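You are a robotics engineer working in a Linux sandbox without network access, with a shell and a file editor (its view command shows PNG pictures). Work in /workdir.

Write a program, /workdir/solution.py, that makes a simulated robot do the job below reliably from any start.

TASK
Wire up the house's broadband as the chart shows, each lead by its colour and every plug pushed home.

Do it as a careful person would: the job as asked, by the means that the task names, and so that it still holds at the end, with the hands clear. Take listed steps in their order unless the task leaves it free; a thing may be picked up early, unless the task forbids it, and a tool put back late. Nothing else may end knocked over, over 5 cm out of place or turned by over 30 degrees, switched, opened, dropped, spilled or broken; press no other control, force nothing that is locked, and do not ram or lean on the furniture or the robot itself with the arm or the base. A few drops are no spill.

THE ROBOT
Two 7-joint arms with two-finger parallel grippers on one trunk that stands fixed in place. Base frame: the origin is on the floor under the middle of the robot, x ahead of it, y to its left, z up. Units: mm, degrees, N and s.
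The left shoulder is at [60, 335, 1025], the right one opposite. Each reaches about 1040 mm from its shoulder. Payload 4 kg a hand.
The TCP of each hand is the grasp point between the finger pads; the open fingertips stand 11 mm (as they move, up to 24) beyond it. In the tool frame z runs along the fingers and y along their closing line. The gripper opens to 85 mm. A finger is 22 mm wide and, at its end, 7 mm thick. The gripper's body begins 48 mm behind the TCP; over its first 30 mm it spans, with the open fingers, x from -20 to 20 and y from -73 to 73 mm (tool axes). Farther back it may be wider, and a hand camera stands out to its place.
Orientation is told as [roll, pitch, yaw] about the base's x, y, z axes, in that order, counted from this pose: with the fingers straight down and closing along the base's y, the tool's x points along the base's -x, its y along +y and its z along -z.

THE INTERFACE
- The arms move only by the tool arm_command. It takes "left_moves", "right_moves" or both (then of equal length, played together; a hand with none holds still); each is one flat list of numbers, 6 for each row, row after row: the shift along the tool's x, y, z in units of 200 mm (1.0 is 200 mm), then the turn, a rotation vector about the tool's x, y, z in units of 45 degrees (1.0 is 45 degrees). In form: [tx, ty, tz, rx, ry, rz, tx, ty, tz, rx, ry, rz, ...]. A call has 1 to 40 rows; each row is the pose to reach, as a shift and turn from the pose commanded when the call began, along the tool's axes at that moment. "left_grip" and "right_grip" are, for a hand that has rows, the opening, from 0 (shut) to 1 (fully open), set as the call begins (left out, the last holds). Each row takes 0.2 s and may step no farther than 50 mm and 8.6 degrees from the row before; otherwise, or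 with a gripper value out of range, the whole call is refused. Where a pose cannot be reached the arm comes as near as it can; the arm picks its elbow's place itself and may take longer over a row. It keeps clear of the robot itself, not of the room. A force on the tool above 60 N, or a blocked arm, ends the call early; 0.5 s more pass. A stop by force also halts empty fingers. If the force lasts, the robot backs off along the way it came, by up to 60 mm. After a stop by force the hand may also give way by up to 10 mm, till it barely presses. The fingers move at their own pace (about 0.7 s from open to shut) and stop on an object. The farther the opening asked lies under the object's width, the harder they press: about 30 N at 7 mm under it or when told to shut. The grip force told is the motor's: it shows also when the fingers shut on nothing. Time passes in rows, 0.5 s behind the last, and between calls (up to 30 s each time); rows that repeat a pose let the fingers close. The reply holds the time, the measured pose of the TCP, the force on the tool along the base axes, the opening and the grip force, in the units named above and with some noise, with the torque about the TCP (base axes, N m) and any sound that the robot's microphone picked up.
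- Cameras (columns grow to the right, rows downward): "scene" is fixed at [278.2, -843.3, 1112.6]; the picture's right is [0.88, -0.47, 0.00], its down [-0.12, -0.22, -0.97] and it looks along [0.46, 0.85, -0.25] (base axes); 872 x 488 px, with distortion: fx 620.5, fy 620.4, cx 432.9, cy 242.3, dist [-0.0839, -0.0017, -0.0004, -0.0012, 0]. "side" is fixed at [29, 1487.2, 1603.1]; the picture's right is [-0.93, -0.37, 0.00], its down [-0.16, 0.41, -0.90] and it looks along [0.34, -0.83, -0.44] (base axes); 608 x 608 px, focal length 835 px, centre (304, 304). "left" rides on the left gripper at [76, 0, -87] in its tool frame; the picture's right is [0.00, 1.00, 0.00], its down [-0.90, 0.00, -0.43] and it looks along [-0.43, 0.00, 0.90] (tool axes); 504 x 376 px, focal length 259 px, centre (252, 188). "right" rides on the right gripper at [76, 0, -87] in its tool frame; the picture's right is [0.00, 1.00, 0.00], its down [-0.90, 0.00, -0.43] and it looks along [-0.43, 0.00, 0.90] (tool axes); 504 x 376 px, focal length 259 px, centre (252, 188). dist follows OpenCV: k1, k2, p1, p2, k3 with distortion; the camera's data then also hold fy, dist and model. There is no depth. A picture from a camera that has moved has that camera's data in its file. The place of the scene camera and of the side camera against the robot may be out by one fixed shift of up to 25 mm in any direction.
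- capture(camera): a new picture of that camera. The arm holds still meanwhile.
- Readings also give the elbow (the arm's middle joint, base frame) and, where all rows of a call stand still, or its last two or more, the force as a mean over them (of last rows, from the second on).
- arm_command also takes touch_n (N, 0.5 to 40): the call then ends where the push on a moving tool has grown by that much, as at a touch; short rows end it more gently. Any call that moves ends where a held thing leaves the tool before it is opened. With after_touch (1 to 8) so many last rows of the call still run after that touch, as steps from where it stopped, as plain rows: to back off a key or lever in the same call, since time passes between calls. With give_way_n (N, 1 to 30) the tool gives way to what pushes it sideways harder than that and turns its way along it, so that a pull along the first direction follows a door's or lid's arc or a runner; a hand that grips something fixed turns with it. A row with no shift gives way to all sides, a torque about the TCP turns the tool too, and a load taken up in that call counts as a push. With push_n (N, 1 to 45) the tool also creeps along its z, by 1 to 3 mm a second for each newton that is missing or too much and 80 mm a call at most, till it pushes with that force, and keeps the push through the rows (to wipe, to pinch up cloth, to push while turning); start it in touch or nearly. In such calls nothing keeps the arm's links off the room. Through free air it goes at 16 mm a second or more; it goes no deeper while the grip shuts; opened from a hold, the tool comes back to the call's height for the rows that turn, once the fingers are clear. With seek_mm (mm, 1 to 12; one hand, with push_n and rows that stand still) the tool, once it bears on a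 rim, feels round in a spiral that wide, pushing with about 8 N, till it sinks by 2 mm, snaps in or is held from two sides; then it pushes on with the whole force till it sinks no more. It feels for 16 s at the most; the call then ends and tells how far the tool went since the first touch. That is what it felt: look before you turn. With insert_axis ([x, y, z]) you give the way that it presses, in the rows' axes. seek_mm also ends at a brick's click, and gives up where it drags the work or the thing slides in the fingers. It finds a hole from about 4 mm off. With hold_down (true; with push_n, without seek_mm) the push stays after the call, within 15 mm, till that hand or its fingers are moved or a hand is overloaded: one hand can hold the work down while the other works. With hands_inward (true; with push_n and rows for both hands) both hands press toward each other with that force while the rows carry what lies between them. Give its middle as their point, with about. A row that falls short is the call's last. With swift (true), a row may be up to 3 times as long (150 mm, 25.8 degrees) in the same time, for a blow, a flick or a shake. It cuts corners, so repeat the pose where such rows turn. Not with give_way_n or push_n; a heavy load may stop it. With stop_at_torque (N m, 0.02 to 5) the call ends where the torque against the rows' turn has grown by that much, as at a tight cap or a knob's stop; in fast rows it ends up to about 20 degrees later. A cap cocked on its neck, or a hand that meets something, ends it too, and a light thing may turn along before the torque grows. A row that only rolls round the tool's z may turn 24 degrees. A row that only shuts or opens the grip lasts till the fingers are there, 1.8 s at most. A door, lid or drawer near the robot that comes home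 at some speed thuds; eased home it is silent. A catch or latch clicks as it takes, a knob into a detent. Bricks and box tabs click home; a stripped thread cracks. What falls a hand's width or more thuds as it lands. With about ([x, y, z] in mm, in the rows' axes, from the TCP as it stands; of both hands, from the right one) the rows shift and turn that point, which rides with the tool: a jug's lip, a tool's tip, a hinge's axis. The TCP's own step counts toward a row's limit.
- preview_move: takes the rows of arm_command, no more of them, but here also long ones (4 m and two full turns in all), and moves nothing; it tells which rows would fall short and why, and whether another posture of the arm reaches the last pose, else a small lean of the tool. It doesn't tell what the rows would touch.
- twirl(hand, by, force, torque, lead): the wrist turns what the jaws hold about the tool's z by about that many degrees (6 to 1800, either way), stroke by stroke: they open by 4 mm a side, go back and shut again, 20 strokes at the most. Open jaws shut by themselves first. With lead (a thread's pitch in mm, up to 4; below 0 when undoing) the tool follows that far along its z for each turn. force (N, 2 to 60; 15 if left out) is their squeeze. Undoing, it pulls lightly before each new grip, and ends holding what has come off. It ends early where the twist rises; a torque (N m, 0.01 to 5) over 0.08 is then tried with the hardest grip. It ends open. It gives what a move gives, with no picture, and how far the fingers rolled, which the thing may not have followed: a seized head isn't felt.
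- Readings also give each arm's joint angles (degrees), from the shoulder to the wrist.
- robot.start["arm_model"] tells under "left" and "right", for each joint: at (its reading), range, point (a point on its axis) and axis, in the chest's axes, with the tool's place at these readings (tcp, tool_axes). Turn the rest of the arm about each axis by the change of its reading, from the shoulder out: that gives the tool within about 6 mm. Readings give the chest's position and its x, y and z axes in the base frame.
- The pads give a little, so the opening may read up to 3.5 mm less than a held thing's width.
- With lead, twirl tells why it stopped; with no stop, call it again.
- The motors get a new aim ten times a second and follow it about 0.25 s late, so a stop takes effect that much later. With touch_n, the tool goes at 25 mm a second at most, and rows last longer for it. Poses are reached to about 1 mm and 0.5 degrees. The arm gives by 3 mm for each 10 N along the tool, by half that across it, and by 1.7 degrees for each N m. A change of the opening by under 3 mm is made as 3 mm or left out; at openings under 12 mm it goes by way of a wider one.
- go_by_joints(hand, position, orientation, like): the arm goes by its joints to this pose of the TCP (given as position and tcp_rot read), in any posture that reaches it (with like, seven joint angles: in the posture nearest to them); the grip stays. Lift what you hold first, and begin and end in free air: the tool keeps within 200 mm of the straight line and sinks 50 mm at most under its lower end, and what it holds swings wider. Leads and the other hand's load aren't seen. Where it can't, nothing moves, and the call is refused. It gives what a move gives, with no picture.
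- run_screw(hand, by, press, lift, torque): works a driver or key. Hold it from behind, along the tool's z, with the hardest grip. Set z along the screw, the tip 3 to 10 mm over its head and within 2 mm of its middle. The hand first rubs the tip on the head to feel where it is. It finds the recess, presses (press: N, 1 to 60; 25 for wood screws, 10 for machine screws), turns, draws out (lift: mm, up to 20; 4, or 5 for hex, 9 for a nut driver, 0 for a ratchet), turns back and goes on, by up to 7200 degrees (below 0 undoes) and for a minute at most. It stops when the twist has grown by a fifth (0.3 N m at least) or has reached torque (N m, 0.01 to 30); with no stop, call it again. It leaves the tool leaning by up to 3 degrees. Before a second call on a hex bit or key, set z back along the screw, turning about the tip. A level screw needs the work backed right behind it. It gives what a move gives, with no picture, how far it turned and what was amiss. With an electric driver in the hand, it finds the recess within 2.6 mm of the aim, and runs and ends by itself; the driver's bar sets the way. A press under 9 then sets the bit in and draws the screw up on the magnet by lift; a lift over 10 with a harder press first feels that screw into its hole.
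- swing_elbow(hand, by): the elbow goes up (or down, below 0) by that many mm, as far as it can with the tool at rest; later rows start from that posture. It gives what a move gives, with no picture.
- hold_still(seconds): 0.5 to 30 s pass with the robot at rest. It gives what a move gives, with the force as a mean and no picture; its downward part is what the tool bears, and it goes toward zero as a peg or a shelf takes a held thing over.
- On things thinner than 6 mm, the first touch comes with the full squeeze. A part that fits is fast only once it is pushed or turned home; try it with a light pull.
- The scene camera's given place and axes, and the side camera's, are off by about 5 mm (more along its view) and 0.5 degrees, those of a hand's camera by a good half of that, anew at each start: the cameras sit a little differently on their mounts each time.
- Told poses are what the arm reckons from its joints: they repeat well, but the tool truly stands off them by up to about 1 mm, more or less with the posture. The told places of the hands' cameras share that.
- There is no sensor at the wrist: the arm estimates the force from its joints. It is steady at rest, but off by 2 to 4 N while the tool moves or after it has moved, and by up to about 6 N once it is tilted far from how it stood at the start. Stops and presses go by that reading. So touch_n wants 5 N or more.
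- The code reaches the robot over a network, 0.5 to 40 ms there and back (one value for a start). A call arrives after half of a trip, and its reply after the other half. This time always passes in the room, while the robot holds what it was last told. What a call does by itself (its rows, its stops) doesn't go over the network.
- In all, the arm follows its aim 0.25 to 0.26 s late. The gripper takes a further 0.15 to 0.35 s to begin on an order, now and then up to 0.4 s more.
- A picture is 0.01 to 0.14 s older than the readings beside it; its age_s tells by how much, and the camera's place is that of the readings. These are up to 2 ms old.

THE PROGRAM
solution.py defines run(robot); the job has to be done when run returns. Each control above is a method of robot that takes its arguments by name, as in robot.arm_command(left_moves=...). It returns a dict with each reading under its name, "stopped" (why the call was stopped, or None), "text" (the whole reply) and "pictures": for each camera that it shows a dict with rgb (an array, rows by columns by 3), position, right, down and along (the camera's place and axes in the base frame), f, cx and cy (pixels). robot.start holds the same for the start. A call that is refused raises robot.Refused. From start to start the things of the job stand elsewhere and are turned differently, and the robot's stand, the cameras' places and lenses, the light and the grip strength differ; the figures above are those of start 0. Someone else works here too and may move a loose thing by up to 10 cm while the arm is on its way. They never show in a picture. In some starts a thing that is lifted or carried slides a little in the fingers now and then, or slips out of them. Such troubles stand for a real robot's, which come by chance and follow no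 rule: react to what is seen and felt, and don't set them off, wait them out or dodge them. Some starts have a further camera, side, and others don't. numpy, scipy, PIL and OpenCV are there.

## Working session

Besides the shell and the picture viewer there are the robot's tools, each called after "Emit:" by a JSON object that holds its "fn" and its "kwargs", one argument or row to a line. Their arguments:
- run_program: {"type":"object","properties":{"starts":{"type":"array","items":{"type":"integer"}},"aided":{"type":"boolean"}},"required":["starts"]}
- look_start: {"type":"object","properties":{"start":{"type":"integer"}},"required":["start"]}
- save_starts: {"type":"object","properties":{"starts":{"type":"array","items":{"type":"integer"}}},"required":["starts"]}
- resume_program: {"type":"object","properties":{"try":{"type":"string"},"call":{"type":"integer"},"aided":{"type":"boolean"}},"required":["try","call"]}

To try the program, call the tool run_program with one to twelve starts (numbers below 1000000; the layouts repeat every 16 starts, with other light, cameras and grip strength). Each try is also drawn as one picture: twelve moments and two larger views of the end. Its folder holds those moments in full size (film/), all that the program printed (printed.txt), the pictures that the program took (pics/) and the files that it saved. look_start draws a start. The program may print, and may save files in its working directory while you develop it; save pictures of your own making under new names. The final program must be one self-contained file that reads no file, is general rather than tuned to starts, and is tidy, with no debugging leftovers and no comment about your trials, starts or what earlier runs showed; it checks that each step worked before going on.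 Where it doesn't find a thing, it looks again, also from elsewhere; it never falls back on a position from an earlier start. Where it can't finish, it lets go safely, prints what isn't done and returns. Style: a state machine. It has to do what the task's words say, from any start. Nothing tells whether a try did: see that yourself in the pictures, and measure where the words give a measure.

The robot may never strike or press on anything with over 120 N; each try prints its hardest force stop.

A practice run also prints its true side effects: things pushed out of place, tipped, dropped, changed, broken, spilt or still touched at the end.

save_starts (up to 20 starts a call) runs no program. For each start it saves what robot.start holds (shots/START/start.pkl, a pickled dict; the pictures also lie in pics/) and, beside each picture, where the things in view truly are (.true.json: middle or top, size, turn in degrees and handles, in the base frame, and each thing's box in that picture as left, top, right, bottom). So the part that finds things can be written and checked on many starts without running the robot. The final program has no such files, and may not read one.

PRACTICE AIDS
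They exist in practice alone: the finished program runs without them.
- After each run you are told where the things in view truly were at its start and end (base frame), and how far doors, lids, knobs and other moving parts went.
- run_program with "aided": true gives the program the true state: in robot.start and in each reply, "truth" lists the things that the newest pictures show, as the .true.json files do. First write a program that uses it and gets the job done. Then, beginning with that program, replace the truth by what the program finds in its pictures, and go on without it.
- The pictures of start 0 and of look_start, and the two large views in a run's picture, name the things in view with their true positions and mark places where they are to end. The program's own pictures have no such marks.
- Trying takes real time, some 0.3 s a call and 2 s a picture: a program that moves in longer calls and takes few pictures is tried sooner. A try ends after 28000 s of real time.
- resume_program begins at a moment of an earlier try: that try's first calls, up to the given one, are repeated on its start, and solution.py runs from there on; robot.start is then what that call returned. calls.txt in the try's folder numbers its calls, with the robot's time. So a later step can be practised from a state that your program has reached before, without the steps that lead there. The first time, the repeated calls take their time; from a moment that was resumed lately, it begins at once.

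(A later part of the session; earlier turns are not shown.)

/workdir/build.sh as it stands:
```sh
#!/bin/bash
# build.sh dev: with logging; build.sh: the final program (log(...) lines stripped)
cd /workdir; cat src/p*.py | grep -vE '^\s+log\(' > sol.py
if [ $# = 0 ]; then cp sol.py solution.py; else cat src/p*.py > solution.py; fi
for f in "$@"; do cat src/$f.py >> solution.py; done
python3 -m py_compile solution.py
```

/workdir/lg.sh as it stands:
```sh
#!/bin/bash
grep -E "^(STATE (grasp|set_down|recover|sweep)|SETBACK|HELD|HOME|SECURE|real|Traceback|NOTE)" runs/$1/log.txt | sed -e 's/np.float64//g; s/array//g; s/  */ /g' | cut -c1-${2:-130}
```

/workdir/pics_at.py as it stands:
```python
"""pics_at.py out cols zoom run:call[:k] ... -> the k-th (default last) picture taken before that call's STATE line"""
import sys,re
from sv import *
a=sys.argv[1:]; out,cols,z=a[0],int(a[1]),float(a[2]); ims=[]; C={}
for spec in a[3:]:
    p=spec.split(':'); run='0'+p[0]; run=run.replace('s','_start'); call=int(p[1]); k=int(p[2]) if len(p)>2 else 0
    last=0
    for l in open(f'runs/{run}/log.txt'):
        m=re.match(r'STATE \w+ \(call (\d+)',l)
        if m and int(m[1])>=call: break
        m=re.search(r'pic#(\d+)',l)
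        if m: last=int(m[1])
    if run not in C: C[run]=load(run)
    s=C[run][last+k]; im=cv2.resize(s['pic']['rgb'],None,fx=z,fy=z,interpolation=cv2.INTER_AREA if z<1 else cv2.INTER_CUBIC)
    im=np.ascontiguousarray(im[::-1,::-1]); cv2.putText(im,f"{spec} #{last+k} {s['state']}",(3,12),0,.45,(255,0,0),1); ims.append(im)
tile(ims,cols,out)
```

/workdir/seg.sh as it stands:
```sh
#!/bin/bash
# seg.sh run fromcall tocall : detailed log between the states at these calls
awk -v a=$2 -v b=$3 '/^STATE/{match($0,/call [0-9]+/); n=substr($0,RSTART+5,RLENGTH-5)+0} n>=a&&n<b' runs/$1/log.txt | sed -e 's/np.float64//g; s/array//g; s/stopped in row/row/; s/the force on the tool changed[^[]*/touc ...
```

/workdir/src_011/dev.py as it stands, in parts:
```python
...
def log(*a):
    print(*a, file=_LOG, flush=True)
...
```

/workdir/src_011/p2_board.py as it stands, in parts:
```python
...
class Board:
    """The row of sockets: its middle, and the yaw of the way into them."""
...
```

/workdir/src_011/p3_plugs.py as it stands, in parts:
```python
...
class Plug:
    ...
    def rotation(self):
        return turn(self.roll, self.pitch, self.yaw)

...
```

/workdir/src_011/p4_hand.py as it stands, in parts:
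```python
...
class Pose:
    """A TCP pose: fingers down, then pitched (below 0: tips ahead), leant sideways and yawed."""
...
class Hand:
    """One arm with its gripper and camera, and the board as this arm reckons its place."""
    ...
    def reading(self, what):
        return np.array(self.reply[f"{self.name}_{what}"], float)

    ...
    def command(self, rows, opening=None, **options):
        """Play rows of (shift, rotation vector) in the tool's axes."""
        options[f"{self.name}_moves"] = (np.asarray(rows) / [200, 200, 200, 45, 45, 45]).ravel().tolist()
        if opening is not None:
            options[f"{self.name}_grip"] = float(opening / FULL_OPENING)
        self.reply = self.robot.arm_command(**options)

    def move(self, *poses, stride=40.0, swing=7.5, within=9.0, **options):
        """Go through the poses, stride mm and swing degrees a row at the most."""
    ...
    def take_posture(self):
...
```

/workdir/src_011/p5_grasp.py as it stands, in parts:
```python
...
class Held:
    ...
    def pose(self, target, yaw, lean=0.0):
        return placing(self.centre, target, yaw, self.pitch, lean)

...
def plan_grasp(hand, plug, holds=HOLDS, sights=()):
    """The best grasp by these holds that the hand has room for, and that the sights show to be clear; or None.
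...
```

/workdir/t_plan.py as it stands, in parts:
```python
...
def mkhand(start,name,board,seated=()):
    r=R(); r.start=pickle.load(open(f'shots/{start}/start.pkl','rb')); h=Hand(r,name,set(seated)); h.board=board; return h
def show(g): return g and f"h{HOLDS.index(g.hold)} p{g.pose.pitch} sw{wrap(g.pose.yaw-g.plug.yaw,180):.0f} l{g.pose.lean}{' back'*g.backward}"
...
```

View /workdir/view/a.png

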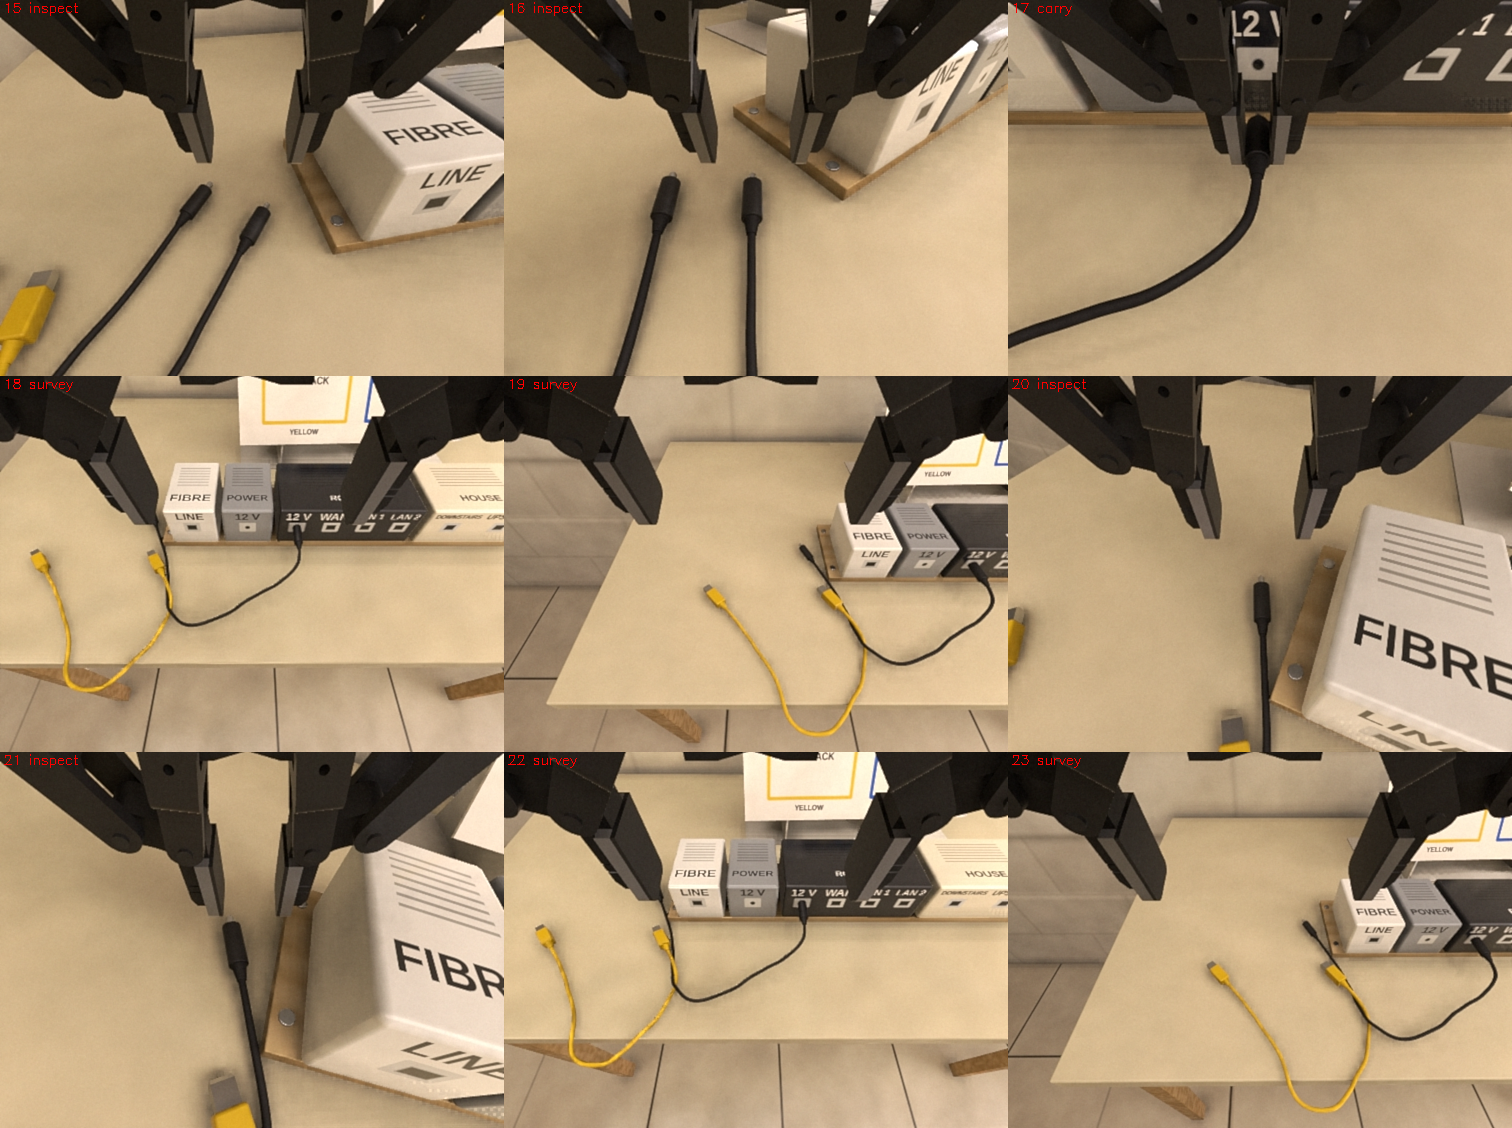

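```bash
cd /workdir && cat > t_side.py <<'EOF'
from t_plan import *
b=Board(np.array([680,0,788.]),0)
for colour in ('black','yellow'):
  print(colour)
  for depth in (20,60):
    for yaw in (40,24,10,0,-15):
        out=[]
        for off in (295,300,305,309,314,320,327):
            h=mkhand(9,'left',b,[2])
            g=plan_grasp(h,Plug(colour,np.array([680+depth,off,746.4]),yaw)); out.append(f"{str(show(g)):19s}")
        print(depth,f"{yaw:3d}",'|'.join(out))
EOF
./build.sh dev; python3 t_side.py
```

```text
black
20  40 h5 p-28 sw0 l0     |h5 p-28 sw0 l0     |h0 p3 sw24 l0      |h1 p3 sw0 l-6      |h0 p-10 sw24 l-6   |h1 p-10 sw0 l-6    |h0 p-10 sw12 l0    
20  24 h5 p-10 sw0 l0     |h5 p-10 sw0 l0     |h5 p-10 sw0 l0     |h1 p11 sw0 l-6     |h0 p-18 sw-24 l-6  |h1 p-18 sw-12 l-6  |h1 p-18 sw0 l-6    
20  10 h4 p-10 sw-12 l0   |h4 p-10 sw-12 l0   |h1 p-33 sw-12 l-6  |h1 p-23 sw-12 l-6  |h0 p-18 sw-12 l-6  |h1 p-18 sw0 l-6    |h1 p-23 sw0 l0     
20   0 h4 p-10 sw0 l0     |h4 p-10 sw0 l0     |h1 p-33 sw-12 l0   |h1 p-23 sw-12 l0   |h1 p-18 sw-12 l0   |h0 p-28 sw0 l0     |h0 p-18 sw0 l0     
20 -15 h4 p-10 sw0 l0     |h4 p-10 sw0 l0     |h1 p-28 sw0 l0     |h1 p-23 sw0 l0     |h0 p-18 sw0 l0     |h0 p-18 sw0 l0     |h0 p-18 sw0 l0     
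60  40 None               |None               |h0 p3 sw24 l0      |h1 p3 sw0 l-6      |h0 p-10 sw24 l-6   |h1 p-10 sw0 l-6    |h0 p-10 sw12 l0    
60  24 None               |None               |None               |h0 p3 sw24 l-6     |h1 p3 sw0 l-6      |h1 p-10 sw-12 l-6  |h1 p-18 sw0 l-6    
60  10 None               |None               |None               |h0 p-28 sw-24 l-6  |h1 p-10 sw-12 l-6  |h1 p-10 sw0 l-6    |h0 p-18 sw-12 l0   
60   0 None               |h5 p-39 sw-24 l-6  |h5 p-23 sw0 l0     |h1 p-18 sw-12 l-6  |h1 p-10 sw0 l-6    |h1 p-18 sw-12 l0   |h1 p-18 sw0 l0     
60 -15 h5 p-10 sw0 l0     |h4 p-10 sw0 l-6    |h1 p-28 sw0 l-6    |h1 p-18 sw0 l-6    |h0 p-18 sw-12 l0   |h1 p-18 sw0 l0     |h0 p-18 sw0 l0     
yellow
20  40 h0 p19 sw12 l-12   |h1 p11 sw0 l-17    |h1 p-10 sw12 l-17  |h1 p-14 sw0 l-17   |h1 p-14 sw0 l-12   |h1 p-10 sw0 l-6    |h0 p-10 sw12 l0    
20  24 h5 p-10 sw0 l0     |h5 p-10 sw0 l0     |h1 p-14 sw-12 l-17 |h1 p-18 sw0 l-17   |h1 p-14 sw0 l-12   |h1 p-18 sw-12 l-6  |h1 p-18 sw0 l-6    
20  10 h4 p-10 sw-12 l0   |h4 p-10 sw-12 l0   |h1 p-14 sw0 l-12   |h1 p-18 sw0 l-12   |h0 p-18 sw-12 l-6  |h1 p-18 sw0 l-6    |h1 p-23 sw0 l0     
20   0 h4 p-10 sw0 l0     |h4 p-10 sw0 l0     |h1 p-18 sw0 l-12   |h1 p-23 sw-12 l0   |h1 p-18 sw-12 l0   |h0 p-28 sw0 l0     |h0 p-18 sw0 l0     
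20 -15 h0 p-33 sw-24 l-12 |h1 p-23 sw-12 l-12 |h1 p-28 sw0 l0     |h1 p-23 sw0 l0     |h0 p-18 sw0 l0     |h0 p-18 sw0 l0     |h0 p-18 sw0 l0     
60  40 h0 p19 sw12 l-12   |h1 p11 sw0 l-17    |h1 p-10 sw12 l-17  |h1 p-14 sw0 l-17   |h1 p-14 sw0 l-12   |h1 p-10 sw0 l-6    |h0 p-10 sw12 l0    
60  24 None               |h1 p11 sw12 l-17   |h1 p-14 sw-12 l-17 |h1 p-18 sw0 l-17   |h1 p-14 sw0 l-12   |h1 p-18 sw0 l-12   |h1 p-18 sw0 l-6    
60  10 None               |None               |h1 p-18 sw0 l-17   |h1 p-14 sw0 l-12   |h1 p-18 sw0 l-12   |h1 p-10 sw0 l-6    |h0 p-18 sw-12 l0   
60   0 None               |h5 p-39 sw-24 l-6  |h1 p-14 sw0 l-12   |h1 p-18 sw-12 l-6  |h1 p-10 sw0 l-6    |h1 p-18 sw-12 l0   |h1 p-18 sw0 l0     
60 -15 h5 p-10 sw0 l0     |h1 p-23 sw-12 l-12 |h1 p-28 sw0 l-6    |h1 p-18 sw0 l-6    |h0 p-18 sw-12 l0   |h1 p-18 sw0 l0     |h0 p-18 sw0 l0     
```

```bash
cd /workdir && for s in 49 54 58 44; do echo == $s; grep -E "^(STATE (grasp|set_down)|SETBACK|HELD|HOME|INS)" runs/011_start$s/log.txt | sed -e 's/np.float64//g; s/array//g; s/  */ /g' | cut -c1-110 | awk '/^INS/{printf "%s(%s,%s)%s/%s ", (p?"":"INS "), $3,$4,$6,$7; p=1; next} {if(p)print ""; p=0; print}' | sed -e 's/(0,0)//g' | grep -B4 -A5 SETBACK | cut -c1-420; done
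```

```text
== 49
STATE grasp (call 37) black s2 [785. 390.7 745.7] y-13 p0 r0 hold0 hp-18 sw0 l0 t74
HELD black [0.4 0.1 0.3] -3.3 0.97
INS 7.7/11 7.0/16 4.1/14 3.6/18 2.6/24 1.3/27 0.4/29 -1.7/31 -6.6/31 
SETBACK the plug doesn't snap home
STATE set_down (call 56) t98
STATE grasp (call 68) black s2 [623.1 320.4 745.7] y3 p-0 r0 hold0 hp-18 sw-0 l0 t117
HELD black [ 0.3 -0.2 0.2] -4.5 0.97
INS 7.6/11 7.4/17 7.1/22 (0,2)5.7/7 (0,2)4.5/11 (0,2)3.8/16 (0,2)3.0/20 (0,2)-1.1/18 
HOME black short -1.4 [14.7 0.1 0.9]
--
HELD green [ 0.1 -1. 0.1] 0.4 0.89
INS 6.6/5 5.2/8 3.6/12 2.1/14 -0.7/15 
HOME green short -0.9 [12.4 -0.8 -0.8]
STATE grasp (call 219) green s6 [ 614.1 -225.3 746.7] y-40 p-0 r-0 hold0 hp-18 sw0 l0 t323
SETBACK the right hand stopped 41 mm off its aim
STATE grasp (call 233) green s6 [ 644.5 -142.2 746.7] y-17 p-0 r-0 hold0 hp-18 sw0 l0 t344
HELD green [ 0.5 -0.5 0.3] 1.5 0.83
INS 8.6/9 5.4/8 4.9/14 3.8/17 3.6/23 -1.1/20 
HOME green short -1.5 [14.6 -1.2 -0.4]
STATE grasp (call 257) blue s4 [ 820.9 -396.4 746.7] y31 p-0 r-0 hold0 hp-18 sw0 l0 t375
== 54
STATE grasp (call 37) black s2 [649.1 279.8 745.5] y-36 p0 r0 hold0 hp-18 sw0 l0 t70
HELD black [-0.7 0.7 -0.5] -2.8 0.97
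INS 8.6/14 4.6/12 3.9/17 3.5/21 3.3/27 2.5/29 -3.1/25 -3.8/29 -6.4/31 
SETBACK the plug doesn't snap home
STATE set_down (call 55) t92
STATE grasp (call 67) black s2 [623. 192. 745.5] y9 p0 r0 hold0 hp-18 sw-0 l0 t110
HELD black [-1. 0.9 -0.7] -4.1 0.97
INS 5.4/7 4.2/10 2.0/12 -0.7/12 
HOME black short -1.1 [11.4 0.7 -0.4]
== 58
INS 8.3/7 5.7/7 4.6/13 3.5/17 3.4/21 -0.9/20 
HOME yellow short -1.2 [14.7 -0.2 0.1]
STATE grasp (call 61) yellow s0 [569.6 265.1 745.3] y48 p-0 r0 hold0 hp-18 sw0 l0 t103
HELD yellow [ 0.7 -0.1 0.4] -8.9 0.97
SETBACK the plug has slid in the fingers
STATE set_down (call 66) t111
STATE grasp (call 78) yellow s0 [637. 201.2 745.3] y21 p-0 r-0 hold0 hp-18 sw-0 l0 t129
HELD yellow [-0. -0.3 -0. ] -0.6 0.93
INS 6.3/7 5.4/14 4.6/17 3.4/20 3.1/26 -0.8/25 
HOME yellow short -1.0 [14.8 -0.3 0.1]
STATE grasp (call 104) black s2 [790.7 360.3 745.3] y11 p-0 r0 hold0 hp-28 sw-24 l-6 t160
HELD black [-2. -0.1 -1.3] -3.8 0.97
INS 7.9/11 7.4/15 6.8/18 6.0/21 (0,2)10.6/14 (0,2)10.2/19 (0,2)9.5/22 (0,-2)7.6/7 (0,-2)6.9/13 (0,-2)6.2/17 (0,-2)-5.6/1 
SETBACK the plug doesn't snap home
STATE grasp (call 139) black s2 [665.2 125.5 767.6] y-14 p-13 r-3 hold0 hp-33 sw0 l0 t202
HELD black [-4. -0.4 -3.1] -15.0 0.97
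SETBACK the plug has slid in the fingers
STATE set_down (call 144) t211
STATE grasp (call 156) black s2 [635. 201. 745.3] y7 p-0 r-0 hold0 hp-18 sw-0 l0 t227
HELD black [-0.6 -0.2 -0.5] -3.2 0.98
INS 6.5/11 6.3/18 3.7/18 2.7/21 -1.1/21 
HOME black short -1.6 [14.5 0.4 0. ]
== 44
HOME yellow short -1.3 [14.9 0.7 -0.2]
STATE grasp (call 136) green s5 [ 702.4 -363.7 745.8] y-30 p0 r0 hold1 hp-14 sw0 l12 t195
HELD green [-0.4 -0.2 -0.3] 0.3 0.9
INS 9.6/10 9.4/18 9.3/22 (0,2)9.3/10 (0,2)9.1/18 (0,2)8.8/22 (0,-2)9.5/13 (0,-2)9.4/19 (2,0)9.2/12 (2,0)9.1/20 (-2,0)12.1/15 (-2,0)12.0/21 (0,4)11.9/13 (0,4)7.9/13 (0,4)7.6/15 (0,4)7.3/22 (0,-4)11.3/13 (0,-4)11.1/20 
SETBACK the plug doesn't enter its socket
STATE set_down (call 183) t244
STATE grasp (call 195) green s5 [ 631.7 -278.3 745.8] y-6 p0 r0 hold0 hp-18 sw0 l0 t260
HELD green [-0. -0.1 -0. ] 0.8 0.88
INS 6.4/6 5.3/10 4.0/12 2.6/18 -0.5/18 
HOME green short -0.9 [12.5 -0.2 0.2]
```

```bash
cd /workdir && cat t_ins.py; ./seg.sh 011_start49 42 56 170; ./seg.sh 011_start49 73 90 170
```

```text
import re,glob,sys
import numpy as np
for run in sys.argv[1:]:
    L=open(f'runs/{run}/log.txt').read().split('\n'); print('==',run)
    i=0; cur=None
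    for k,l in enumerate(L):
        if l.startswith('STATE insert'): cur=[]
        elif cur is not None:
            m=re.match(r'\s+\[[\d.]+\] \w n(\d+) \[([^\]]+)\].*F\[([^\]]+)\]',l)
            if m: cur.append((int(m[1]),np.array(m[2].split(),float),np.array(m[3].split(),float),'snap' in l))
            if l.startswith('HOME'):
                col=l.split()[1]; short=float(l.split()[3]); x=cur[-1][1][0]; j=max(n for n,c in enumerate(cur) if c[0]==5)
                print(col[:3],' '.join(f"{short+x-c[1][0]:.1f}/{-c[2][0]:.0f}{'*'*c[3]}" for c in cur[j:])); cur=None
            if l.startswith('SETBACK'): cur=None
STATE insert (call 43) t86
 [86.8] l n3 [642. 122.6 808.7] y0.1 p-17.9 l0.0 F[0. 0.5 0. ] w12.9 
 [87.5] l n1 [641.1 123.2 807.7] y0.2 p-17.8 l0.0 F[-0.4 0. 0. ] w12.9 
 [89.0] l n5 [648.6 122.3 807.5] y-0.0 p-17.5 l0.0 F[-11.1 2.4 1.3] w12.9 
INS black 0 0 short 7.7 11
 [89.8] l n1 [649.3 122.3 806.8] y0.1 p-17.1 l0.2 F[-16.6 4.1 2.5] w12.9 
INS black 0 0 short 7.0 16
 [90.5] l n1 [652.2 122.7 806.4] y0.0 p-17.1 l0.1 F[-14.8 2.6 2.1] w12.9 
INS black 0 0 short 4.1 14
 [91.2] l n1 [652.7 122.6 806.4] y-0.0 p-16.8 l0.2 F[-18.1 2.1 1.2] w12.9 
INS black 0 0 short 3.6 18
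 [92.0] l n1 [653.7 122.6 805.8] y0.1 p-16.4 l0.3 F[-24.3 5. 2.9] w12.9 
INS black 0 0 short 2.6 24
 [92.7] l n1 [655. 122.4 805.1] y-0.0 p-16.1 l0.3 F[-27.3 5.3 3. ] w12.9 
INS black 0 0 short 1.3 27
 [93.4] l n1 [655.9 122.5 804.8] y0.0 p-15.8 l0.4 F[-29.6 5.1 2.8] w12.9 
INS black 0 0 short 0.4 29
 [94.2] l n1 [658. 122.6 805.2] y-0.1 p-15.7 l0.4 F[-31.5 5.3 4.3] w12.9 
INS black 0 0 short -1.7 31
 [94.9] l n1 [662.9 122.6 805.9] y-0.1 p-16.0 l0.4 F[-31.2 5.7 4.1] w12.9 
INS black 0 0 short -6.6 31
SETBACK the plug doesn't snap home
STATE recover (call 54) t95
 [95.8] l n2 [662.4 122.7 805.5] y0.0 p-17.5 l0.1 F[-4. 0.3 -0.2] w12.9 
 [98.0] l n8 [625.4 122.2 806.5] y0.1 p-18.1 l-0.1 F[ 0.7 0.2 -0.3] w12.9 
STATE insert (call 73) t126
 [126.8] l n3 [640.2 122.6 807.3] y0.4 p-17.6 l0.0 F[ 0.1 0. -0.1] w12.9 
 [127.5] l n1 [641.2 122.7 808.4] y-0.2 p-18.1 l-0.2 F[-0.5 -0.5 -0.6] w12.9 
 [128.3] l n1 [640.4 123.4 807.2] y-0.2 p-18.1 l-0.2 F[-0.6 -1.6 0.3] w12.9 
 [129.8] l n5 [648. 122.5 807.1] y0.2 p-17.3 l0.3 F[-11.9 0.8 3.4] w12.9 
INS black 0 0 short 7.6 11
 [130.6] l n1 [648.2 122.4 807.3] y0.3 p-17.0 l0.4 F[-17.8 2.9 5.8] w12.9 
INS black 0 0 short 7.4 17
 [131.3] l n1 [648.5 122.3 806.9] y0.3 p-16.6 l0.6 F[-22.9 4. 5.8] w12.9 
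INS black 0 0 short 7.1 22
 [132.2] l n2 [648.2 122.4 806.5] y0.3 p-17.6 l0.3 F[-5.2 1.2 0.9] w12.9 
 [133.1] l n2 [642.6 122.6 810.6] y-0.3 p-18.2 l0.0 F[ 0.4 0.3 -0.5] w12.9 
 [133.9] l n1 [640.5 122. 809.9] y0.1 p-18.3 l0.1 F[-0.8 0.6 -0.2] w12.9 
 [134.6] l n1 [641.2 123.1 809.8] y0.2 p-17.6 l-0.4 F[ 0. 0. -0.7] w12.9 
 [136.2] l n5 [649.9 122.7 808.2] y0.1 p-17.1 l-0.2 F[-7.1 1.6 0.9] w12.9 
INS black 0 2 short 5.7 7
 [136.9] l n1 [651.1 122.7 808.1] y0.0 p-16.8 l-0.2 F[-11.3 1.2 0. ] w12.9 
INS black 0 2 short 4.5 11
 [137.6] l n1 [651.8 122.8 808.2] y0.1 p-16.6 l-0.1 F[-16.1 2.2 1.9] w12.9 
INS black 0 2 short 3.8 16
 [138.3] l n1 [652.6 122.6 808.4] y0.1 p-16.4 l0.0 F[-19.7 3.8 3.1] w12.9 
INS black 0 2 short 3.0 20
 [139.1] l n1 [656.7 123.1 808.6] y0.1 p-16.3 l-0.1 F[-18.4 2.6 2.5] w12.9 ['heard: snap']
INS black 0 2 short -1.1 18
 [140.0] l n2 [657. 123. 808.9] y0.0 p-15.7 l0.1 F[-27.5 5.9 4.7] w12.9 
HOME black short -1.4 [14.7 0.1 0.9]
STATE release (call 89) t140
 [140.9] l n2 [656.3 123.2 808.3] y0.1 p-17.2 l-0.3 F[-5.1 0.7 0.9] w12.9 
 [142.7] l n2 [656.3 123.1 808.3] y0.1 p-17.2 l-0.3 F[-0.7 0.1 0. ] w25.5 
 [143.8] l n3 [650.2 122.8 833. ] y0.2 p-17.7 l-0.4 F[ 0.5 0.5 -0.1] w25.5 
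```

```bash
cd /workdir && cat > src/exp2.py <<'EOF'


def run(robot):
    np.set_printoptions(suppress=True, precision=2, linewidth=200)
    h = Hand(robot, "left", set())
    h.take_posture()
    h.move(Pose(np.array([600., 120, 880]), 0, -18))
    P, R = h.pose.position.copy(), h.pose.rotation.copy()
    rng = np.random.default_rng(0)
    f = open("exp.txt", "w")
    def go(shift, rows, hold=0, **o):
        nonlocal P
        local = shift @ R
        h.command([np.r_[local * min(k, rows) / rows, 0, 0, 0] for k in range(1, rows + hold + 1)], **o)
        P = P + shift
        e = h.pose.position - P
        a = Rotation.from_matrix(h.pose.rotation @ R.T).as_rotvec(degrees=True)
        print(shift, rows, hold, o, "e", e, "a", a, "F", h.reading("force"), file=f, flush=True)
    for k in range(10): go(rng.normal(0, 0.8, 3), 1)
    for k in range(3): go(np.zeros(3), 2)
    for k in range(8): go(np.array([3., 0, 0]), 1)
    for k in range(4): go(np.array([-13., 0, 0]), 2); go(np.array([13., 0, 0]), 5)
    for k in range(4): go(np.array([-13., 0, 0]), 2, 3); go(np.array([13., 0, 0]), 5, 3)
    for k in range(3): go(np.array([-13., 0, 0]), 2, touch_n=20); go(np.array([13., 0, 0]), 5, touch_n=20)
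    for k in range(6): go(np.array([0.1, 0, 0]), 1)
    for k in range(6): go(np.array([0.4, 0, 0]), 1)
    for k in range(3): go(np.array([0, 0, 60.]), 3); go(np.array([0, 0, -60.]), 8)
EOF
./build.sh exp2
```

```text
(no output)
```

Emit:
{"fn": "run_program", "kwargs": {
  "starts": [2],
  "aided": true
}}

```text
start 2: the program ran to its end; ended at 80 s after 63 calls; force stops 0; side effects: none; picture: runs/012_start2/film.png
truly, at the start (base frame, mm): yellow lead middle [606.0, 356.0, 743.0]; yellow plug middle [715.0, 417.0, 746.0], turned -74.0 degrees; yellow plug middle [731.0, 361.0, 746.0], turned -74.0 degrees; black lead middle [661.0, 206.0, 743.0]; black plug middle [747.0, 294.0, 746.0], turned -58.0 degrees; black plug middle [778.0, 245.0, 746.0], turned -58.0 degrees; blue lead middle [742.0, -617.0, 743.0]; blue plug middle [826.0, -525.0, 746.0], turned -56.0 degrees; blue plug middle [858.0, -574.0, 746.0], turned -56.0 degrees; green lead middle [593.0, -478.0, 743.0]; green plug middle [712.0, -443.0, 746.0], turned -87.0 degrees; green plug middle [714.0, -501.0, 746.0], turned -88.0 degrees
truly, at the end (base frame, mm): yellow lead middle [606.0, 356.0, 743.0]; yellow plug middle [715.0, 417.0, 746.0], turned -74.0 degrees; yellow plug middle [731.0, 361.0, 746.0], turned -74.0 degrees; black lead middle [661.0, 206.0, 743.0]; black plug middle [747.0, 294.0, 746.0], turned -58.0 degrees; black plug middle [778.0, 245.0, 746.0], turned -58.0 degrees; blue lead middle [742.0, -617.0, 743.0]; blue plug middle [826.0, -525.0, 746.0], turned -56.0 degrees; blue plug middle [858.0, -574.0, 746.0], turned -56.0 degrees; green lead middle [593.0, -478.0, 743.0]; green plug middle [712.0, -443.0, 746.0], turned -87.0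 degrees; green plug middle [714.0, -501.0, 746.0], turned -88.0 degrees; wiring chart middle [986.0, -85.0, 898.0], turned -87.0 degrees
```

```bash
cd /workdir && cut -c1-130 runs/012_start2/exp.txt | sed 's/  */ /g'
```

```text
[ 0.1 -0.11 0.51] 1 0 {} e [-0. -1.49 -0.41] a [0. 0. 0.] F [-0.1 -1.5 -1.8]
[ 0.08 -0.43 0.29] 1 0 {} e [-0.08 -0.87 -0.8 ] a [0. 0. 0.] F [-0.1 -1.6 -1.8]
[ 1.04 0.76 -0.56] 1 0 {} e [ 0.47 -1.62 -0.44] a [0. 0.1 0.1] F [ 0.6 -1.4 -2.2]
[-1.01 -0.5 0.03] 1 0 {} e [-0.32 -1.22 -0.27] a [0. 0. 0.] F [ 0.8 -1.8 -2.4]
[-1.86 -0.18 -1. ] 1 0 {} e [ 0.34 -0.85 -0.27] a [0. 0. 0.] F [-0.6 -2.5 -2.4]
[-0.59 -0.44 -0.25] 1 0 {} e [ 0.13 -1.11 -1.02] a [0. 0. 0.] F [-0.8 -3. -2. ]
[ 0.33 0.83 -0.1 ] 1 0 {} e [ 0.5 -1.15 -1.02] a [-0.09 0.1 0.07] F [-0.3 -2.4 -2.1]
[ 1.09 -0.53 0.28] 1 0 {} e [ 0.11 -1.42 -0.2 ] a [0. 0. 0.] F [-0.6 -2.8 -1.9]
[ 0.72 0.08 -0.59] 1 0 {} e [ 0.19 -0.69 -0.91] a [0. 0. 0.] F [-1.2 -3. -0.9]
[-0.74 -0.37 0.18] 1 0 {} e [ 0.12 -1.43 -1.08] a [0. 0. 0.] F [-1.1 -3. -1. ]
[0. 0. 0.] 2 0 {} e [ 0.32 -1.33 -0.98] a [0. 0. 0.] F [-1.2 -2.9 -1.1]
[0. 0. 0.] 2 0 {} e [ 0.32 -1.33 -1.08] a [0. 0. 0.] F [-1.1 -2.8 -1.1]
[0. 0. 0.] 2 0 {} e [ 0.32 -1.33 -1.08] a [0. 0. 0.] F [-1.1 -2.9 -1.2]
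[3. 0. 0.] 1 0 {} e [ 0.02 -1.43 -1.08] a [ 0. 0.1 -0. ] F [-0.1 -2.3 -1.1]
[3. 0. 0.] 1 0 {} e [-0.28 -1.13 -0.28] a [ 0. 0.1 -0. ] F [ 1.1 -1.9 -1.7]
[3. 0. 0.] 1 0 {} e [ 0.12 -1.23 0.02] a [0. 0.1 0.1] F [ 1.1 -1.4 -1. ]
[3. 0. 0.] 1 0 {} e [ 0.12 -1.23 -0.18] a [ 0. 0.1 -0. ] F [ 0.3 -1.4 -0.5]
[3. 0. 0.] 1 0 {} e [-0.18 -1.33 -0.48] a [ 0. 0.1 -0. ] F [ 0.9 -0.9 -0.6]
[3. 0. 0.] 1 0 {} e [ 0.42 -1.53 -0.08] a [0. 0.1 0.1] F [ 1.1 -1.5 -1.4]
[3. 0. 0.] 1 0 {} e [ 0.52 -1.43 -0.18] a [0. 0.1 0.1] F [ 2.4 -1.2 -0.7]
[3. 0. 0.] 1 0 {} e [ 0.22 -1.43 -0.48] a [ 0. 0.1 -0. ] F [ 1.2 -1.2 -0.9]
[-13. 0. 0.] 2 0 {} e [-0.28 -0.93 -0.78] a [0. 0. 0.] F [-1. -1.8 0.9]
[13. 0. 0.] 5 0 {} e [ 0.22 -1.13 -0.18] a [ 0. 0.1 -0. ] F [-1.6 -0.5 -1.1]
[-13. 0. 0.] 2 0 {} e [ 0.62 -1.03 0.02] a [-0. 0. 0.1] F [ 0.2 -1.8 0.5]
[13. 0. 0.] 5 0 {} e [ 0.32 -1.33 -0.48] a [ 0. 0.1 -0. ] F [-0.6 -1.9 0.2]
[-13. 0. 0.] 2 0 {} e [ 0.22 -1.13 -0.08] a [-0. 0. 0.1] F [-0.7 -1.3 0.2]
[13. 0. 0.] 5 0 {} e [ 0.72 -1.53 -0.08] a [ 0. 0.1 -0. ] F [ 0.1 -0.9 -1. ]
[-13. 0. 0.] 2 0 {} e [ 0.22 -1.23 -0.78] a [0. 0. 0.] F [-0.6 -1.2 -1.5]
[13. 0. 0.] 5 0 {} e [ 0.12 -1.73 -0.58] a [ 0. 0.1 -0. ] F [-0.3 -1.9 -1.3]
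[-13. 0. 0.] 2 3 {} e [ 0.32 -1.33 -0.38] a [0. 0. 0.] F [ 0.9 -0.5 -0.5]
[13. 0. 0.] 5 3 {} e [ 0.42 -1.33 -0.38] a [0. 0. 0.] F [ 0.8 -2.2 -1.9]
[-13. 0. 0.] 2 3 {} e [ 0.22 -1.23 -0.08] a [0. 0. 0.] F [ 0.4 -1.7 -0.6]
[13. 0. 0.] 5 3 {} e [ 1.02 -1.23 -0.28] a [0. 0. 0.] F [-0.7 -0.1 -0.4]
[-13. 0. 0.] 2 3 {} e [ 1.02 -1.13 -0.38] a [0. 0. 0.] F [ 0.4 -1.2 0.6]
[13. 0. 0.] 5 3 {} e [ 0.62 -0.83 -0.28] a [0. 0. 0.] F [-1.9 -2.3 0.3]
[-13. 0. 0.] 2 3 {} e [ 1.12 -1.13 -0.18] a [0. 0. 0.] F [-0.2 -1.9 -1. ]
[13. 0. 0.] 5 3 {} e [ 0.52 -1.63 0.02] a [0. 0. 0.] F [ 0.6 -2. -1.3]
[-13. 0. 0.] 2 0 {'touch_n': 20} e [ 0.12 -1.13 -0.18] a [-0. 0. 0.1] F [-0.5 -0.6 -0.8]
[13. 0. 0.] 5 0 {'touch_n': 20} e [ 0.52 -1.23 0.02] a [ 0. 0.1 -0. ] F [-1.1 -1.7 -1.2]
[-13. 0. 0.] 2 0 {'touch_n': 20} e [ 1.02 -0.93 -0.48] a [-0. 0. 0.1] F [ 0. 0.4 -0.1]
[13. 0. 0.] 5 0 {'touch_n': 20} e [ 0.12 -1.53 -0.28] a [ 0. 0.1 -0. ] F [ 1.4 -1.8 0.7]
[-13. 0. 0.] 2 0 {'touch_n': 20} e [ 0.62 -1.23 -0.08] a [0. 0. 0.] F [-1.4 -2.9 -0.5]
[13. 0. 0.] 5 0 {'touch_n': 20} e [ 0.12 -1.23 -0.88] a [ 0. 0.1 -0. ] F [ 0.1 -1.7 0.9]
[0.1 0. 0. ] 1 0 {} e [ 0.12 -1.23 -0.38] a [0. 0. 0.] F [ 0.1 -1.7 1. ]
[0.1 0. 0. ] 1 0 {} e [ 0.02 -1.23 -0.38] a [0. 0. 0.] F [ 0. -1.7 1. ]
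[0.1 0. 0. ] 1 0 {} e [-0.08 -1.23 -0.48] a [0. 0. 0.] F [ 0. -1.7 1. ]
[0.1 0. 0. ] 1 0 {} e [-0.18 -1.23 -0.48] a [0. 0. 0.] F [ 0. -1.6 1. ]
[0.1 0. 0. ] 1 0 {} e [-0.28 -1.23 -0.48] a [0. 0. 0.] F [ 0. -1.7 0.9]
[0.1 0. 0. ] 1 0 {} e [-0.38 -1.23 -0.48] a [0. 0. 0.] F [ 0. -1.7 1. ]
[0.4 0. 0. ] 1 0 {} e [ 0.52 -1.23 -0.58] a [ 0. 0.1 -0. ] F [-0.2 -1.1 0.3]
[0.4 0. 0. ] 1 0 {} e [ 0.22 -1.23 -0.48] a [0. 0. 0.] F [-0.1 -1. 0.3]
[0.4 0. 0. ] 1 0 {} e [-0.18 -1.23 -0.38] a [0. 0. 0.] F [-0.3 -1. 0.2]
[0.4 0. 0. ] 1 0 {} e [ 0.32 -1.23 -0.58] a [ 0. 0.1 -0. ] F [-0.4 -1.5 0.6]
[0.4 0. 0. ] 1 0 {} e [ 0.02 -1.13 -0.08] a [0. 0. 0.] F [ 0.1 -1.3 0.7]
[0.4 0. 0. ] 1 0 {} e [ 0.42 -1.23 -0.28] a [ 0. 0.1 -0. ] F [ 0.8 -1.6 -0.2]
[ 0. 0. 60.] 3 0 {} e [ 0.02 -0.73 0.32] a [-0.1 0. -0.03] F [-0.8 -0.4 0.1]
[ 0. 0. -60.] 8 0 {} e [ 0.12 -1.63 0.32] a [ 0. 0.1 -0. ] F [-2. -0.8 0. ]
[ 0. 0. 60.] 3 0 {} e [ 0.02 -0.53 0.22] a [0. 0. 0.] F [-2.3 -0.4 -0.3]
[ 0. 0. -60.] 8 0 {} e [ 0.12 -1.23 -0.48] a [ 0. 0.1 -0. ] F [ 0.3 -1.6 -1.4]
[ 0. 0. 60.] 3 0 {} e [ 0.22 -0.53 -0.08] a [-0.1 0. 0.07] F [ 0.7 -0.4 -0.1]
[ 0. 0. -60.] 8 0 {} e [ 0.22 -1.03 0.02] a [ 0. 0.1 -0. ] F [ 0.7 -2.1 0.8]
```

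```bash
cd /workdir && ./build.sh dev && cat > t_bias.py <<'EOF'
import re,glob,sys
import numpy as np
np.set_printoptions(suppress=True,precision=2,linewidth=200)
R={}
for run in sorted(sum((glob.glob(f'runs/{r}_*') for r in sys.argv[1:]),[])):
    L=open(f'{run}/log.txt').read().split('\n'); cur=None; held=None; row=[]
    for k,l in enumerate(L):
        if l.startswith('HELD'): held=re.findall(r'-?\d+\.\d*',l)
        if l.startswith('STATE insert'): cur=[]; ins=[]; done=False
        elif cur is not None:
            m=re.match(r'\s+\[[\d.]+\] (\w) n(\d+) \[([^\]]+)\].*F\[([^\]]+)\] w([\d.]+)',l)
            if m:
                cur.append((int(m[2]),np.array(m[3].split(),float),float(m[5])))
                if float(m[5])>20 and done:
                    j=min(n for n,c in enumerate(cur) if c[0]==5); pre=np.mean([c[1] for c in cur[:j]][-2:],axis=0)
                    d=cur[-2][1]-pre; R.setdefault((col=='black',m[1]),[]).append(np.r_[d[1:],float(held[3]),float(held[0]),float(held[2]),ins[0]]); cur=None
                    row.append(f"{col[:3]} {d[1]:+.1f} {d[2]:+.1f}{'*' if ins[0]>7.4 else ' '}")
            if l.startswith('INS'): ins.append(float(l.split()[5]))
            if l.startswith('HOME'): done=True; col=l.split()[1]
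            if l.startswith('SETBACK'): cur=None
    print(run[5:],' | '.join(sorted(row)))
for k,v in R.items():
    v=np.array(v); print(k,len(v),'mean',v.mean(0),'sd',v.std(0),'corr z with pitch,x,z',[round(np.corrcoef(v[:,1],v[:,i])[0,1],2) for i in (2,3,4)], np.polyfit(v[:,2],v[:,1],1))
EOF
python3 t_bias.py 010 011
```

```text
010_start32 bla +0.4 +0.1* | bla +0.5 -0.1* | blu +0.0 -0.4  | blu -0.2 -0.1  | gre +0.4 -0.1  | gre -0.5 +0.0  | yel +0.1 -0.5  | yel -0.1 +0.3*
010_start33 bla -0.6 -0.4  | bla -0.9 +1.0  | blu +0.2 +0.0* | blu +0.2 -0.6  | gre +0.6 -0.6  | gre +0.9 +0.2  | yel -0.9 +0.1* | yel -1.3 +0.1 
010_start34 bla -0.2 +0.2  | bla -1.6 +0.2  | blu +0.8 +0.3  | blu -0.1 -0.1  | gre +0.2 -0.2* | gre -0.2 +0.6  | yel +0.2 +0.6  | yel -0.3 -0.9 
010_start35 bla -0.0 -0.1  | bla -0.5 +0.1* | blu +0.8 -0.3  | blu +0.8 -0.7* | gre +0.9 -0.4  | gre +1.5 +0.2  | yel -0.1 -0.4* | yel -0.1 -1.1*
010_start37 bla -0.1 -0.4  | bla -1.7 -2.0  | blu +0.0 -0.9  | blu +0.4 -0.2* | gre +0.4 -0.1* | gre +1.2 +0.4  | yel -0.3 -0.3  | yel -0.9 -0.0*
010_start38 bla +0.7 -0.3  | bla -0.7 -0.6  | blu +0.6 +0.4* | blu +0.8 -0.5  | gre +0.2 -0.1  | gre +1.1 +0.2  | yel +0.1 -0.5  | yel -0.8 +0.9*
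010_start39 bla -0.2 +0.5  | bla -0.9 +1.8* | blu +0.3 -0.2  | blu +0.3 -0.3  | gre +0.3 +0.1* | gre -0.2 -0.0* | yel -0.2 +1.5* | yel -0.5 +1.0 
010_start40 bla +0.2 +0.0  | bla -0.7 +0.3  | blu +0.6 +0.3  | blu +0.9 +0.2  | gre +0.8 -0.1* | gre -0.1 +0.0  | yel +0.1 -0.8* | yel -0.1 -0.5*
010_start41 bla -0.5 +0.6  | bla -1.1 +0.0  | blu +0.1 +0.0  | blu +0.2 +0.4  | gre +0.2 +0.5  | gre +0.8 -0.5  | yel -0.7 -1.6* | yel -1.2 -0.2*
010_start42 bla -0.9 +0.5  | bla -2.1 -1.3  | blu +0.2 +0.0* | blu +0.7 -0.2  | gre +0.2 -1.1* | gre -0.5 -0.1  | yel -0.4 -0.3  | yel -0.5 -0.1 
010_start43 bla -0.4 -0.2  | bla -0.8 -0.2  | blu +0.0 +1.0  | blu -0.2 -0.1  | gre +0.2 -0.5  | gre -0.3 +0.1  | yel -0.6 +0.5  | yel -0.8 +0.5 
010_start47 bla +0.2 -0.1  | bla +0.7 +0.2  | blu -0.2 -1.6* | blu -0.6 -0.3  | gre +0.1 +0.0  | gre +0.2 +0.1  | yel +0.8 -0.5  | yel +0.9 +2.8*
011_start35 bla -0.9 -0.8  | bla -1.6 -0.7  | blu +0.3 +0.2  | blu +0.9 -0.2  | gre +0.2 +0.3  | gre +0.6 +0.0  | yel -0.6 -0.5* | yel -0.9 -0.1*
011_start36 bla -0.5 -0.3  | bla -0.7 -0.6  | blu +0.1 -0.1  | blu +0.1 -0.2  | gre +0.1 +0.3  | gre -0.1 -0.2* | yel -0.4 -0.4* | yel -0.5 -0.8*
011_start39 bla +0.7 -0.5  | bla -0.2 +0.2* | blu +0.4 +0.6  | blu +0.4 -0.7  | gre +0.6 +0.2* | gre +0.7 -0.1  | yel +0.5 -0.0  | yel +0.5 -0.8*
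011_start40 bla +0.0 +0.4* | bla -0.2 +0.1  | blu +0.4 -0.3  | blu -0.3 +0.2  | gre -0.5 -0.4  | gre -0.6 -0.5* | yel +0.3 -0.1  | yel -0.1 -0.3*
011_start44 bla -1.2 -0.2  | bla -1.4 -0.8  | blu +0.2 -0.2  | blu +0.6 -0.7* | gre +0.0 +0.2  | gre +0.7 +0.1  | yel -0.9 -0.2* | yel -1.1 +0.0 
011_start45 bla +0.1 +0.5  | bla +1.0 -0.9  | blu +0.1 -0.9  | blu -0.1 +0.2  | gre +0.4 -0.6* | gre +0.6 -0.8  | yel +0.4 -0.5  | yel +1.1 -0.5*
011_start46 bla -0.8 -0.6  | bla -1.1 +0.1  | blu +0.5 +0.2  | blu -0.3 +0.2  | gre +0.5 +0.4  | gre +1.0 +0.4* | yel -0.8 +0.4* | yel -0.9 +0.0 
011_start48 bla +0.1 +0.8  | bla +0.4 +0.4  | blu +0.4 -0.1  | blu +0.6 -0.2  | gre +0.1 +0.1  | gre +0.5 -0.1* | yel +0.2 +0.6  | yel -0.3 -0.7*
011_start49 bla +0.1 +0.5* | bla -0.7 -0.5  | blu +0.9 +0.2  | blu +1.4 -0.2  | gre +0.9 +0.4  | gre +1.1 -0.1* | yel -0.2 -0.6* | yel -0.4 +0.3*
011_start54 bla -0.6 +0.1  | bla -0.7 -0.3  | blu +0.2 +0.2  | blu +0.4 -0.4* | gre +0.2 +0.4  | gre +0.9 -1.1  | yel -0.8 -0.5  | yel -0.9 -1.2*
011_start57 bla -0.5 +0.5* | blu +0.6 +0.3* | blu +0.7 -0.5  | gre +0.1 -0.3  | gre +0.4 +0.2* | yel +0.1 +0.1  | yel -0.6 -1.0*
011_start58 bla +0.7 -0.4  | bla -0.3 -0.3* | blu +0.1 -0.4* | blu +0.3 +0.0  | gre +0.1 -2.3* | gre +0.2 +0.2  | yel +0.1 -0.4* | yel +0.3 -0.6 
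(True, 'l') 47 mean [-0.42 -0.07 -2.82 -0.74 -0.54  6.34] sd [0.69 0.6  1.28 0.38 0.27 1.19] corr z with pitch,x,z [np.float64(0.02), np.float64(0.33), np.float64(0.34)] [ 0.01 -0.05]
(False, 'l') 48 mean [-0.29 -0.15  0.32  0.1   0.08  7.75] sd [0.55 0.73 1.36 0.59 0.42 1.19] corr z with pitch,x,z [np.float64(-0.03), np.float64(0.31), np.float64(0.28)] [-0.01 -0.15]
(False, 'r') 96 mean [ 0.34 -0.12  0.53  0.31  0.22  6.93] sd [0.43 0.46 1.64 0.35 0.25 0.86] corr z with pitch,x,z [np.float64(0.13), np.float64(0.16), np.float64(0.15)] [ 0.04 -0.14]
```

```bash
cd /workdir && ./seg.sh 011_start44 132 146 170 | head -24; echo; ./seg.sh 011_start49 219 233 200 | head -30; python3 pics_at.py view/a.png 3 1.0 11s44:136:-1 11s44:136 11s44:141 11s49:219:-1 11s49:219 11s49:233
```

```text
STATE plan (call 132) t190
STATE inspect (call 132) green s5 [ 702.6 -364.1 745.8] y-31 p0 r-0 hold1 hp-14 sw0 l12 t190
 [193.2] r n9 [ 697.8 -355.7 850.9] y-55.7 p-14.2 l0.1 F[ 1. -0.7 0.1] w35.6 
 fit[35] green [ 702. -364. 747.2] y327.2 p3.0 r-11.4 q0.94 None
 [194.7] r n4 [ 692.8 -364.5 815.8] y-32.6 p-14.2 l12.1 F[ 1.5 -0.8 1.8] w24.8 
 fit[35, 36] green [ 702.2 -364. 746.2] y328.7 p0.7 r-4.4 q0.91 None
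 fit[36] green [ 702.4 -363.7 745.8] y329.6 p0.0 r0.0 q0.96 None
STATE grasp (call 136) green s5 [ 702.4 -363.7 745.8] y-30 p0 r0 hold1 hp-14 sw0 l12 t195
 [195.6] r n1 [ 694.8 -365. 814.7] y-30.6 p-13.6 l11.9 F[ 0. -0.7 1.1] w24.8 
 [198.1] r n10 [ 694. -364.2 768.7] y-30.4 p-14.1 l11.8 F[ 1. -0.7 1.5] w24.8 {'touch_n': 6} 
 [199.6] r n2 [ 693.8 -364. 770.8] y-30.3 p-14.2 l12.0 F[ 1.2 -0.1 3.1] w16.5 
STATE carry (call 139) t200
 [204.7] r n23 [ 621.5 -126.5 798.8] y-0.3 p-9.9 l-0.1 F[ 2.3 -0.4 2.3] w16.5 
 fit[37] green [ 627.1 -126.8 773.2] y-0.3 p4.6 r-0.0 q0.90 None
HELD green [-0.4 -0.2 -0.3] 0.3 0.9
STATE insert (call 141) t205
 [205.9] r n3 [ 639.5 -127.3 812.7] y-0.3 p-14.2 l0.0 F[ 0.4 -1.6 -0.1] w16.5 
 [207.4] r n5 [ 646.8 -126.8 812.6] y-0.0 p-13.6 l0.0 F[-10.1 -2.9 1.8] w16.5 
INS green 0 0 short 9.6 10
 [208.1] r n1 [ 647. -126.8 812.9] y-0.1 p-13.2 l0.0 F[-17.3 -5. 4.1] w16.5 
INS green 0 0 short 9.4 18
 [208.8] r n1 [ 647.1 -126.7 813. ] y-0.1 p-12.9 l0.0 F[-21.7 -6. 5.5] w16.5 
INS green 0 0 short 9.3 22
 [209.7] r n2 [ 646.7 -126.8 812.5] y-0.1 p-13.9 l0.1 F[-4.2 -1.7 0. ] w16.5 

STATE grasp (call 219) green s6 [ 614.1 -225.3 746.7] y-40 p-0 r-0 hold0 hp-18 sw0 l0 t323
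 [323.4] r n1 [ 608. -220.8 811.9] y-40.3 p-18.1 l-0.3 F[-0.8 -0.4 1.1] w36.7 
 [325.8] r n9 [ 607. -219.5 767.5] y-39.9 p-18.0 l0.0 F[0.1 1. 1.6] w36.7 {'touch_n': 6} 
 [327.3] r n2 [ 607. -219.5 767.4] y-39.9 p-18.0 l0.0 F[0. 1. 1.6] w16.0 
STATE carry (call 222) t327
 [330.0] r n13 [ 621.7 -110.8 838.1] y-2.6 p-10.3 l0.2 F[0.5 0.6 0.5] w0.0 row 11 (right hand): the held thing left the tool; the commanded pose is now th 
SETBACK the right hand stopped 41 mm off its aim
STATE recover (call 223) t330
 [331.3] r n2 [ 621.7 -110.8 838.1] y-2.6 p-10.3 l0.2 F[0.4 0.9 0.4] w26.0 
 [332.4] r n2 [ 621.8 -111. 875.1] y-2.6 p-10.3 l0.2 F[ 0.3 0.2 -0.9] w26.0 
STATE survey (call 225) t332
 [335.9] r n6 [ 510. -88.1 1000.2] y0.1 p-8.2 l-0.1 F[ 0.7 1. -0.8] w84.8 
 fit[53] green [ 644.2 -141.9 746.9] y342.9 p0.5 r0.8 q0.92 None
 fit[53] green [666.4 -19.7 748.3] y0.7 p0.7 r11.1 q0.49 None
 [339.0] r n9 [ 519.3 -400.2 1020. ] y0.2 p-14.7 l0.2 F[-0.7 0.3 -0.4] w84.8 
 fit[54] green [ 644.4 -142.9 747.1] y345.3 p1.2 r-1.4 q0.91 None
 fit[54] green [ 517.6 -106.1 749. ] y158.9 p0.1 r48.1 q0.34 None
STATE plan (call 229) t339
STATE inspect (call 229) green s6 [ 644.2 -141.9 746.9] y-17 p0 r1 hold0 hp-18 sw0 l0 t339
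 [342.9] r n10 [ 633.8 -132.6 849.7] y-42.4 p-18.3 l-0.1 F[0. 2.5 0.4] w36.4 
 fit[55] green [ 643.6 -142.4 747.7] y340.9 p1.5 r-8.7 q0.95 None
 [344.4] r n4 [ 634.9 -139.5 813.7] y-19.0 p-17.9 l-0.1 F[-0.1 1.6 0.6] w36.4 
 fit[55, 56] green [ 643.8 -142.4 747.3] y341.6 p0.5 r-5.9 q0.94 None
 fit[56] green [ 644.5 -142.2 746.7] y342.5 p-0.0 r-0.0 q0.97 None
```

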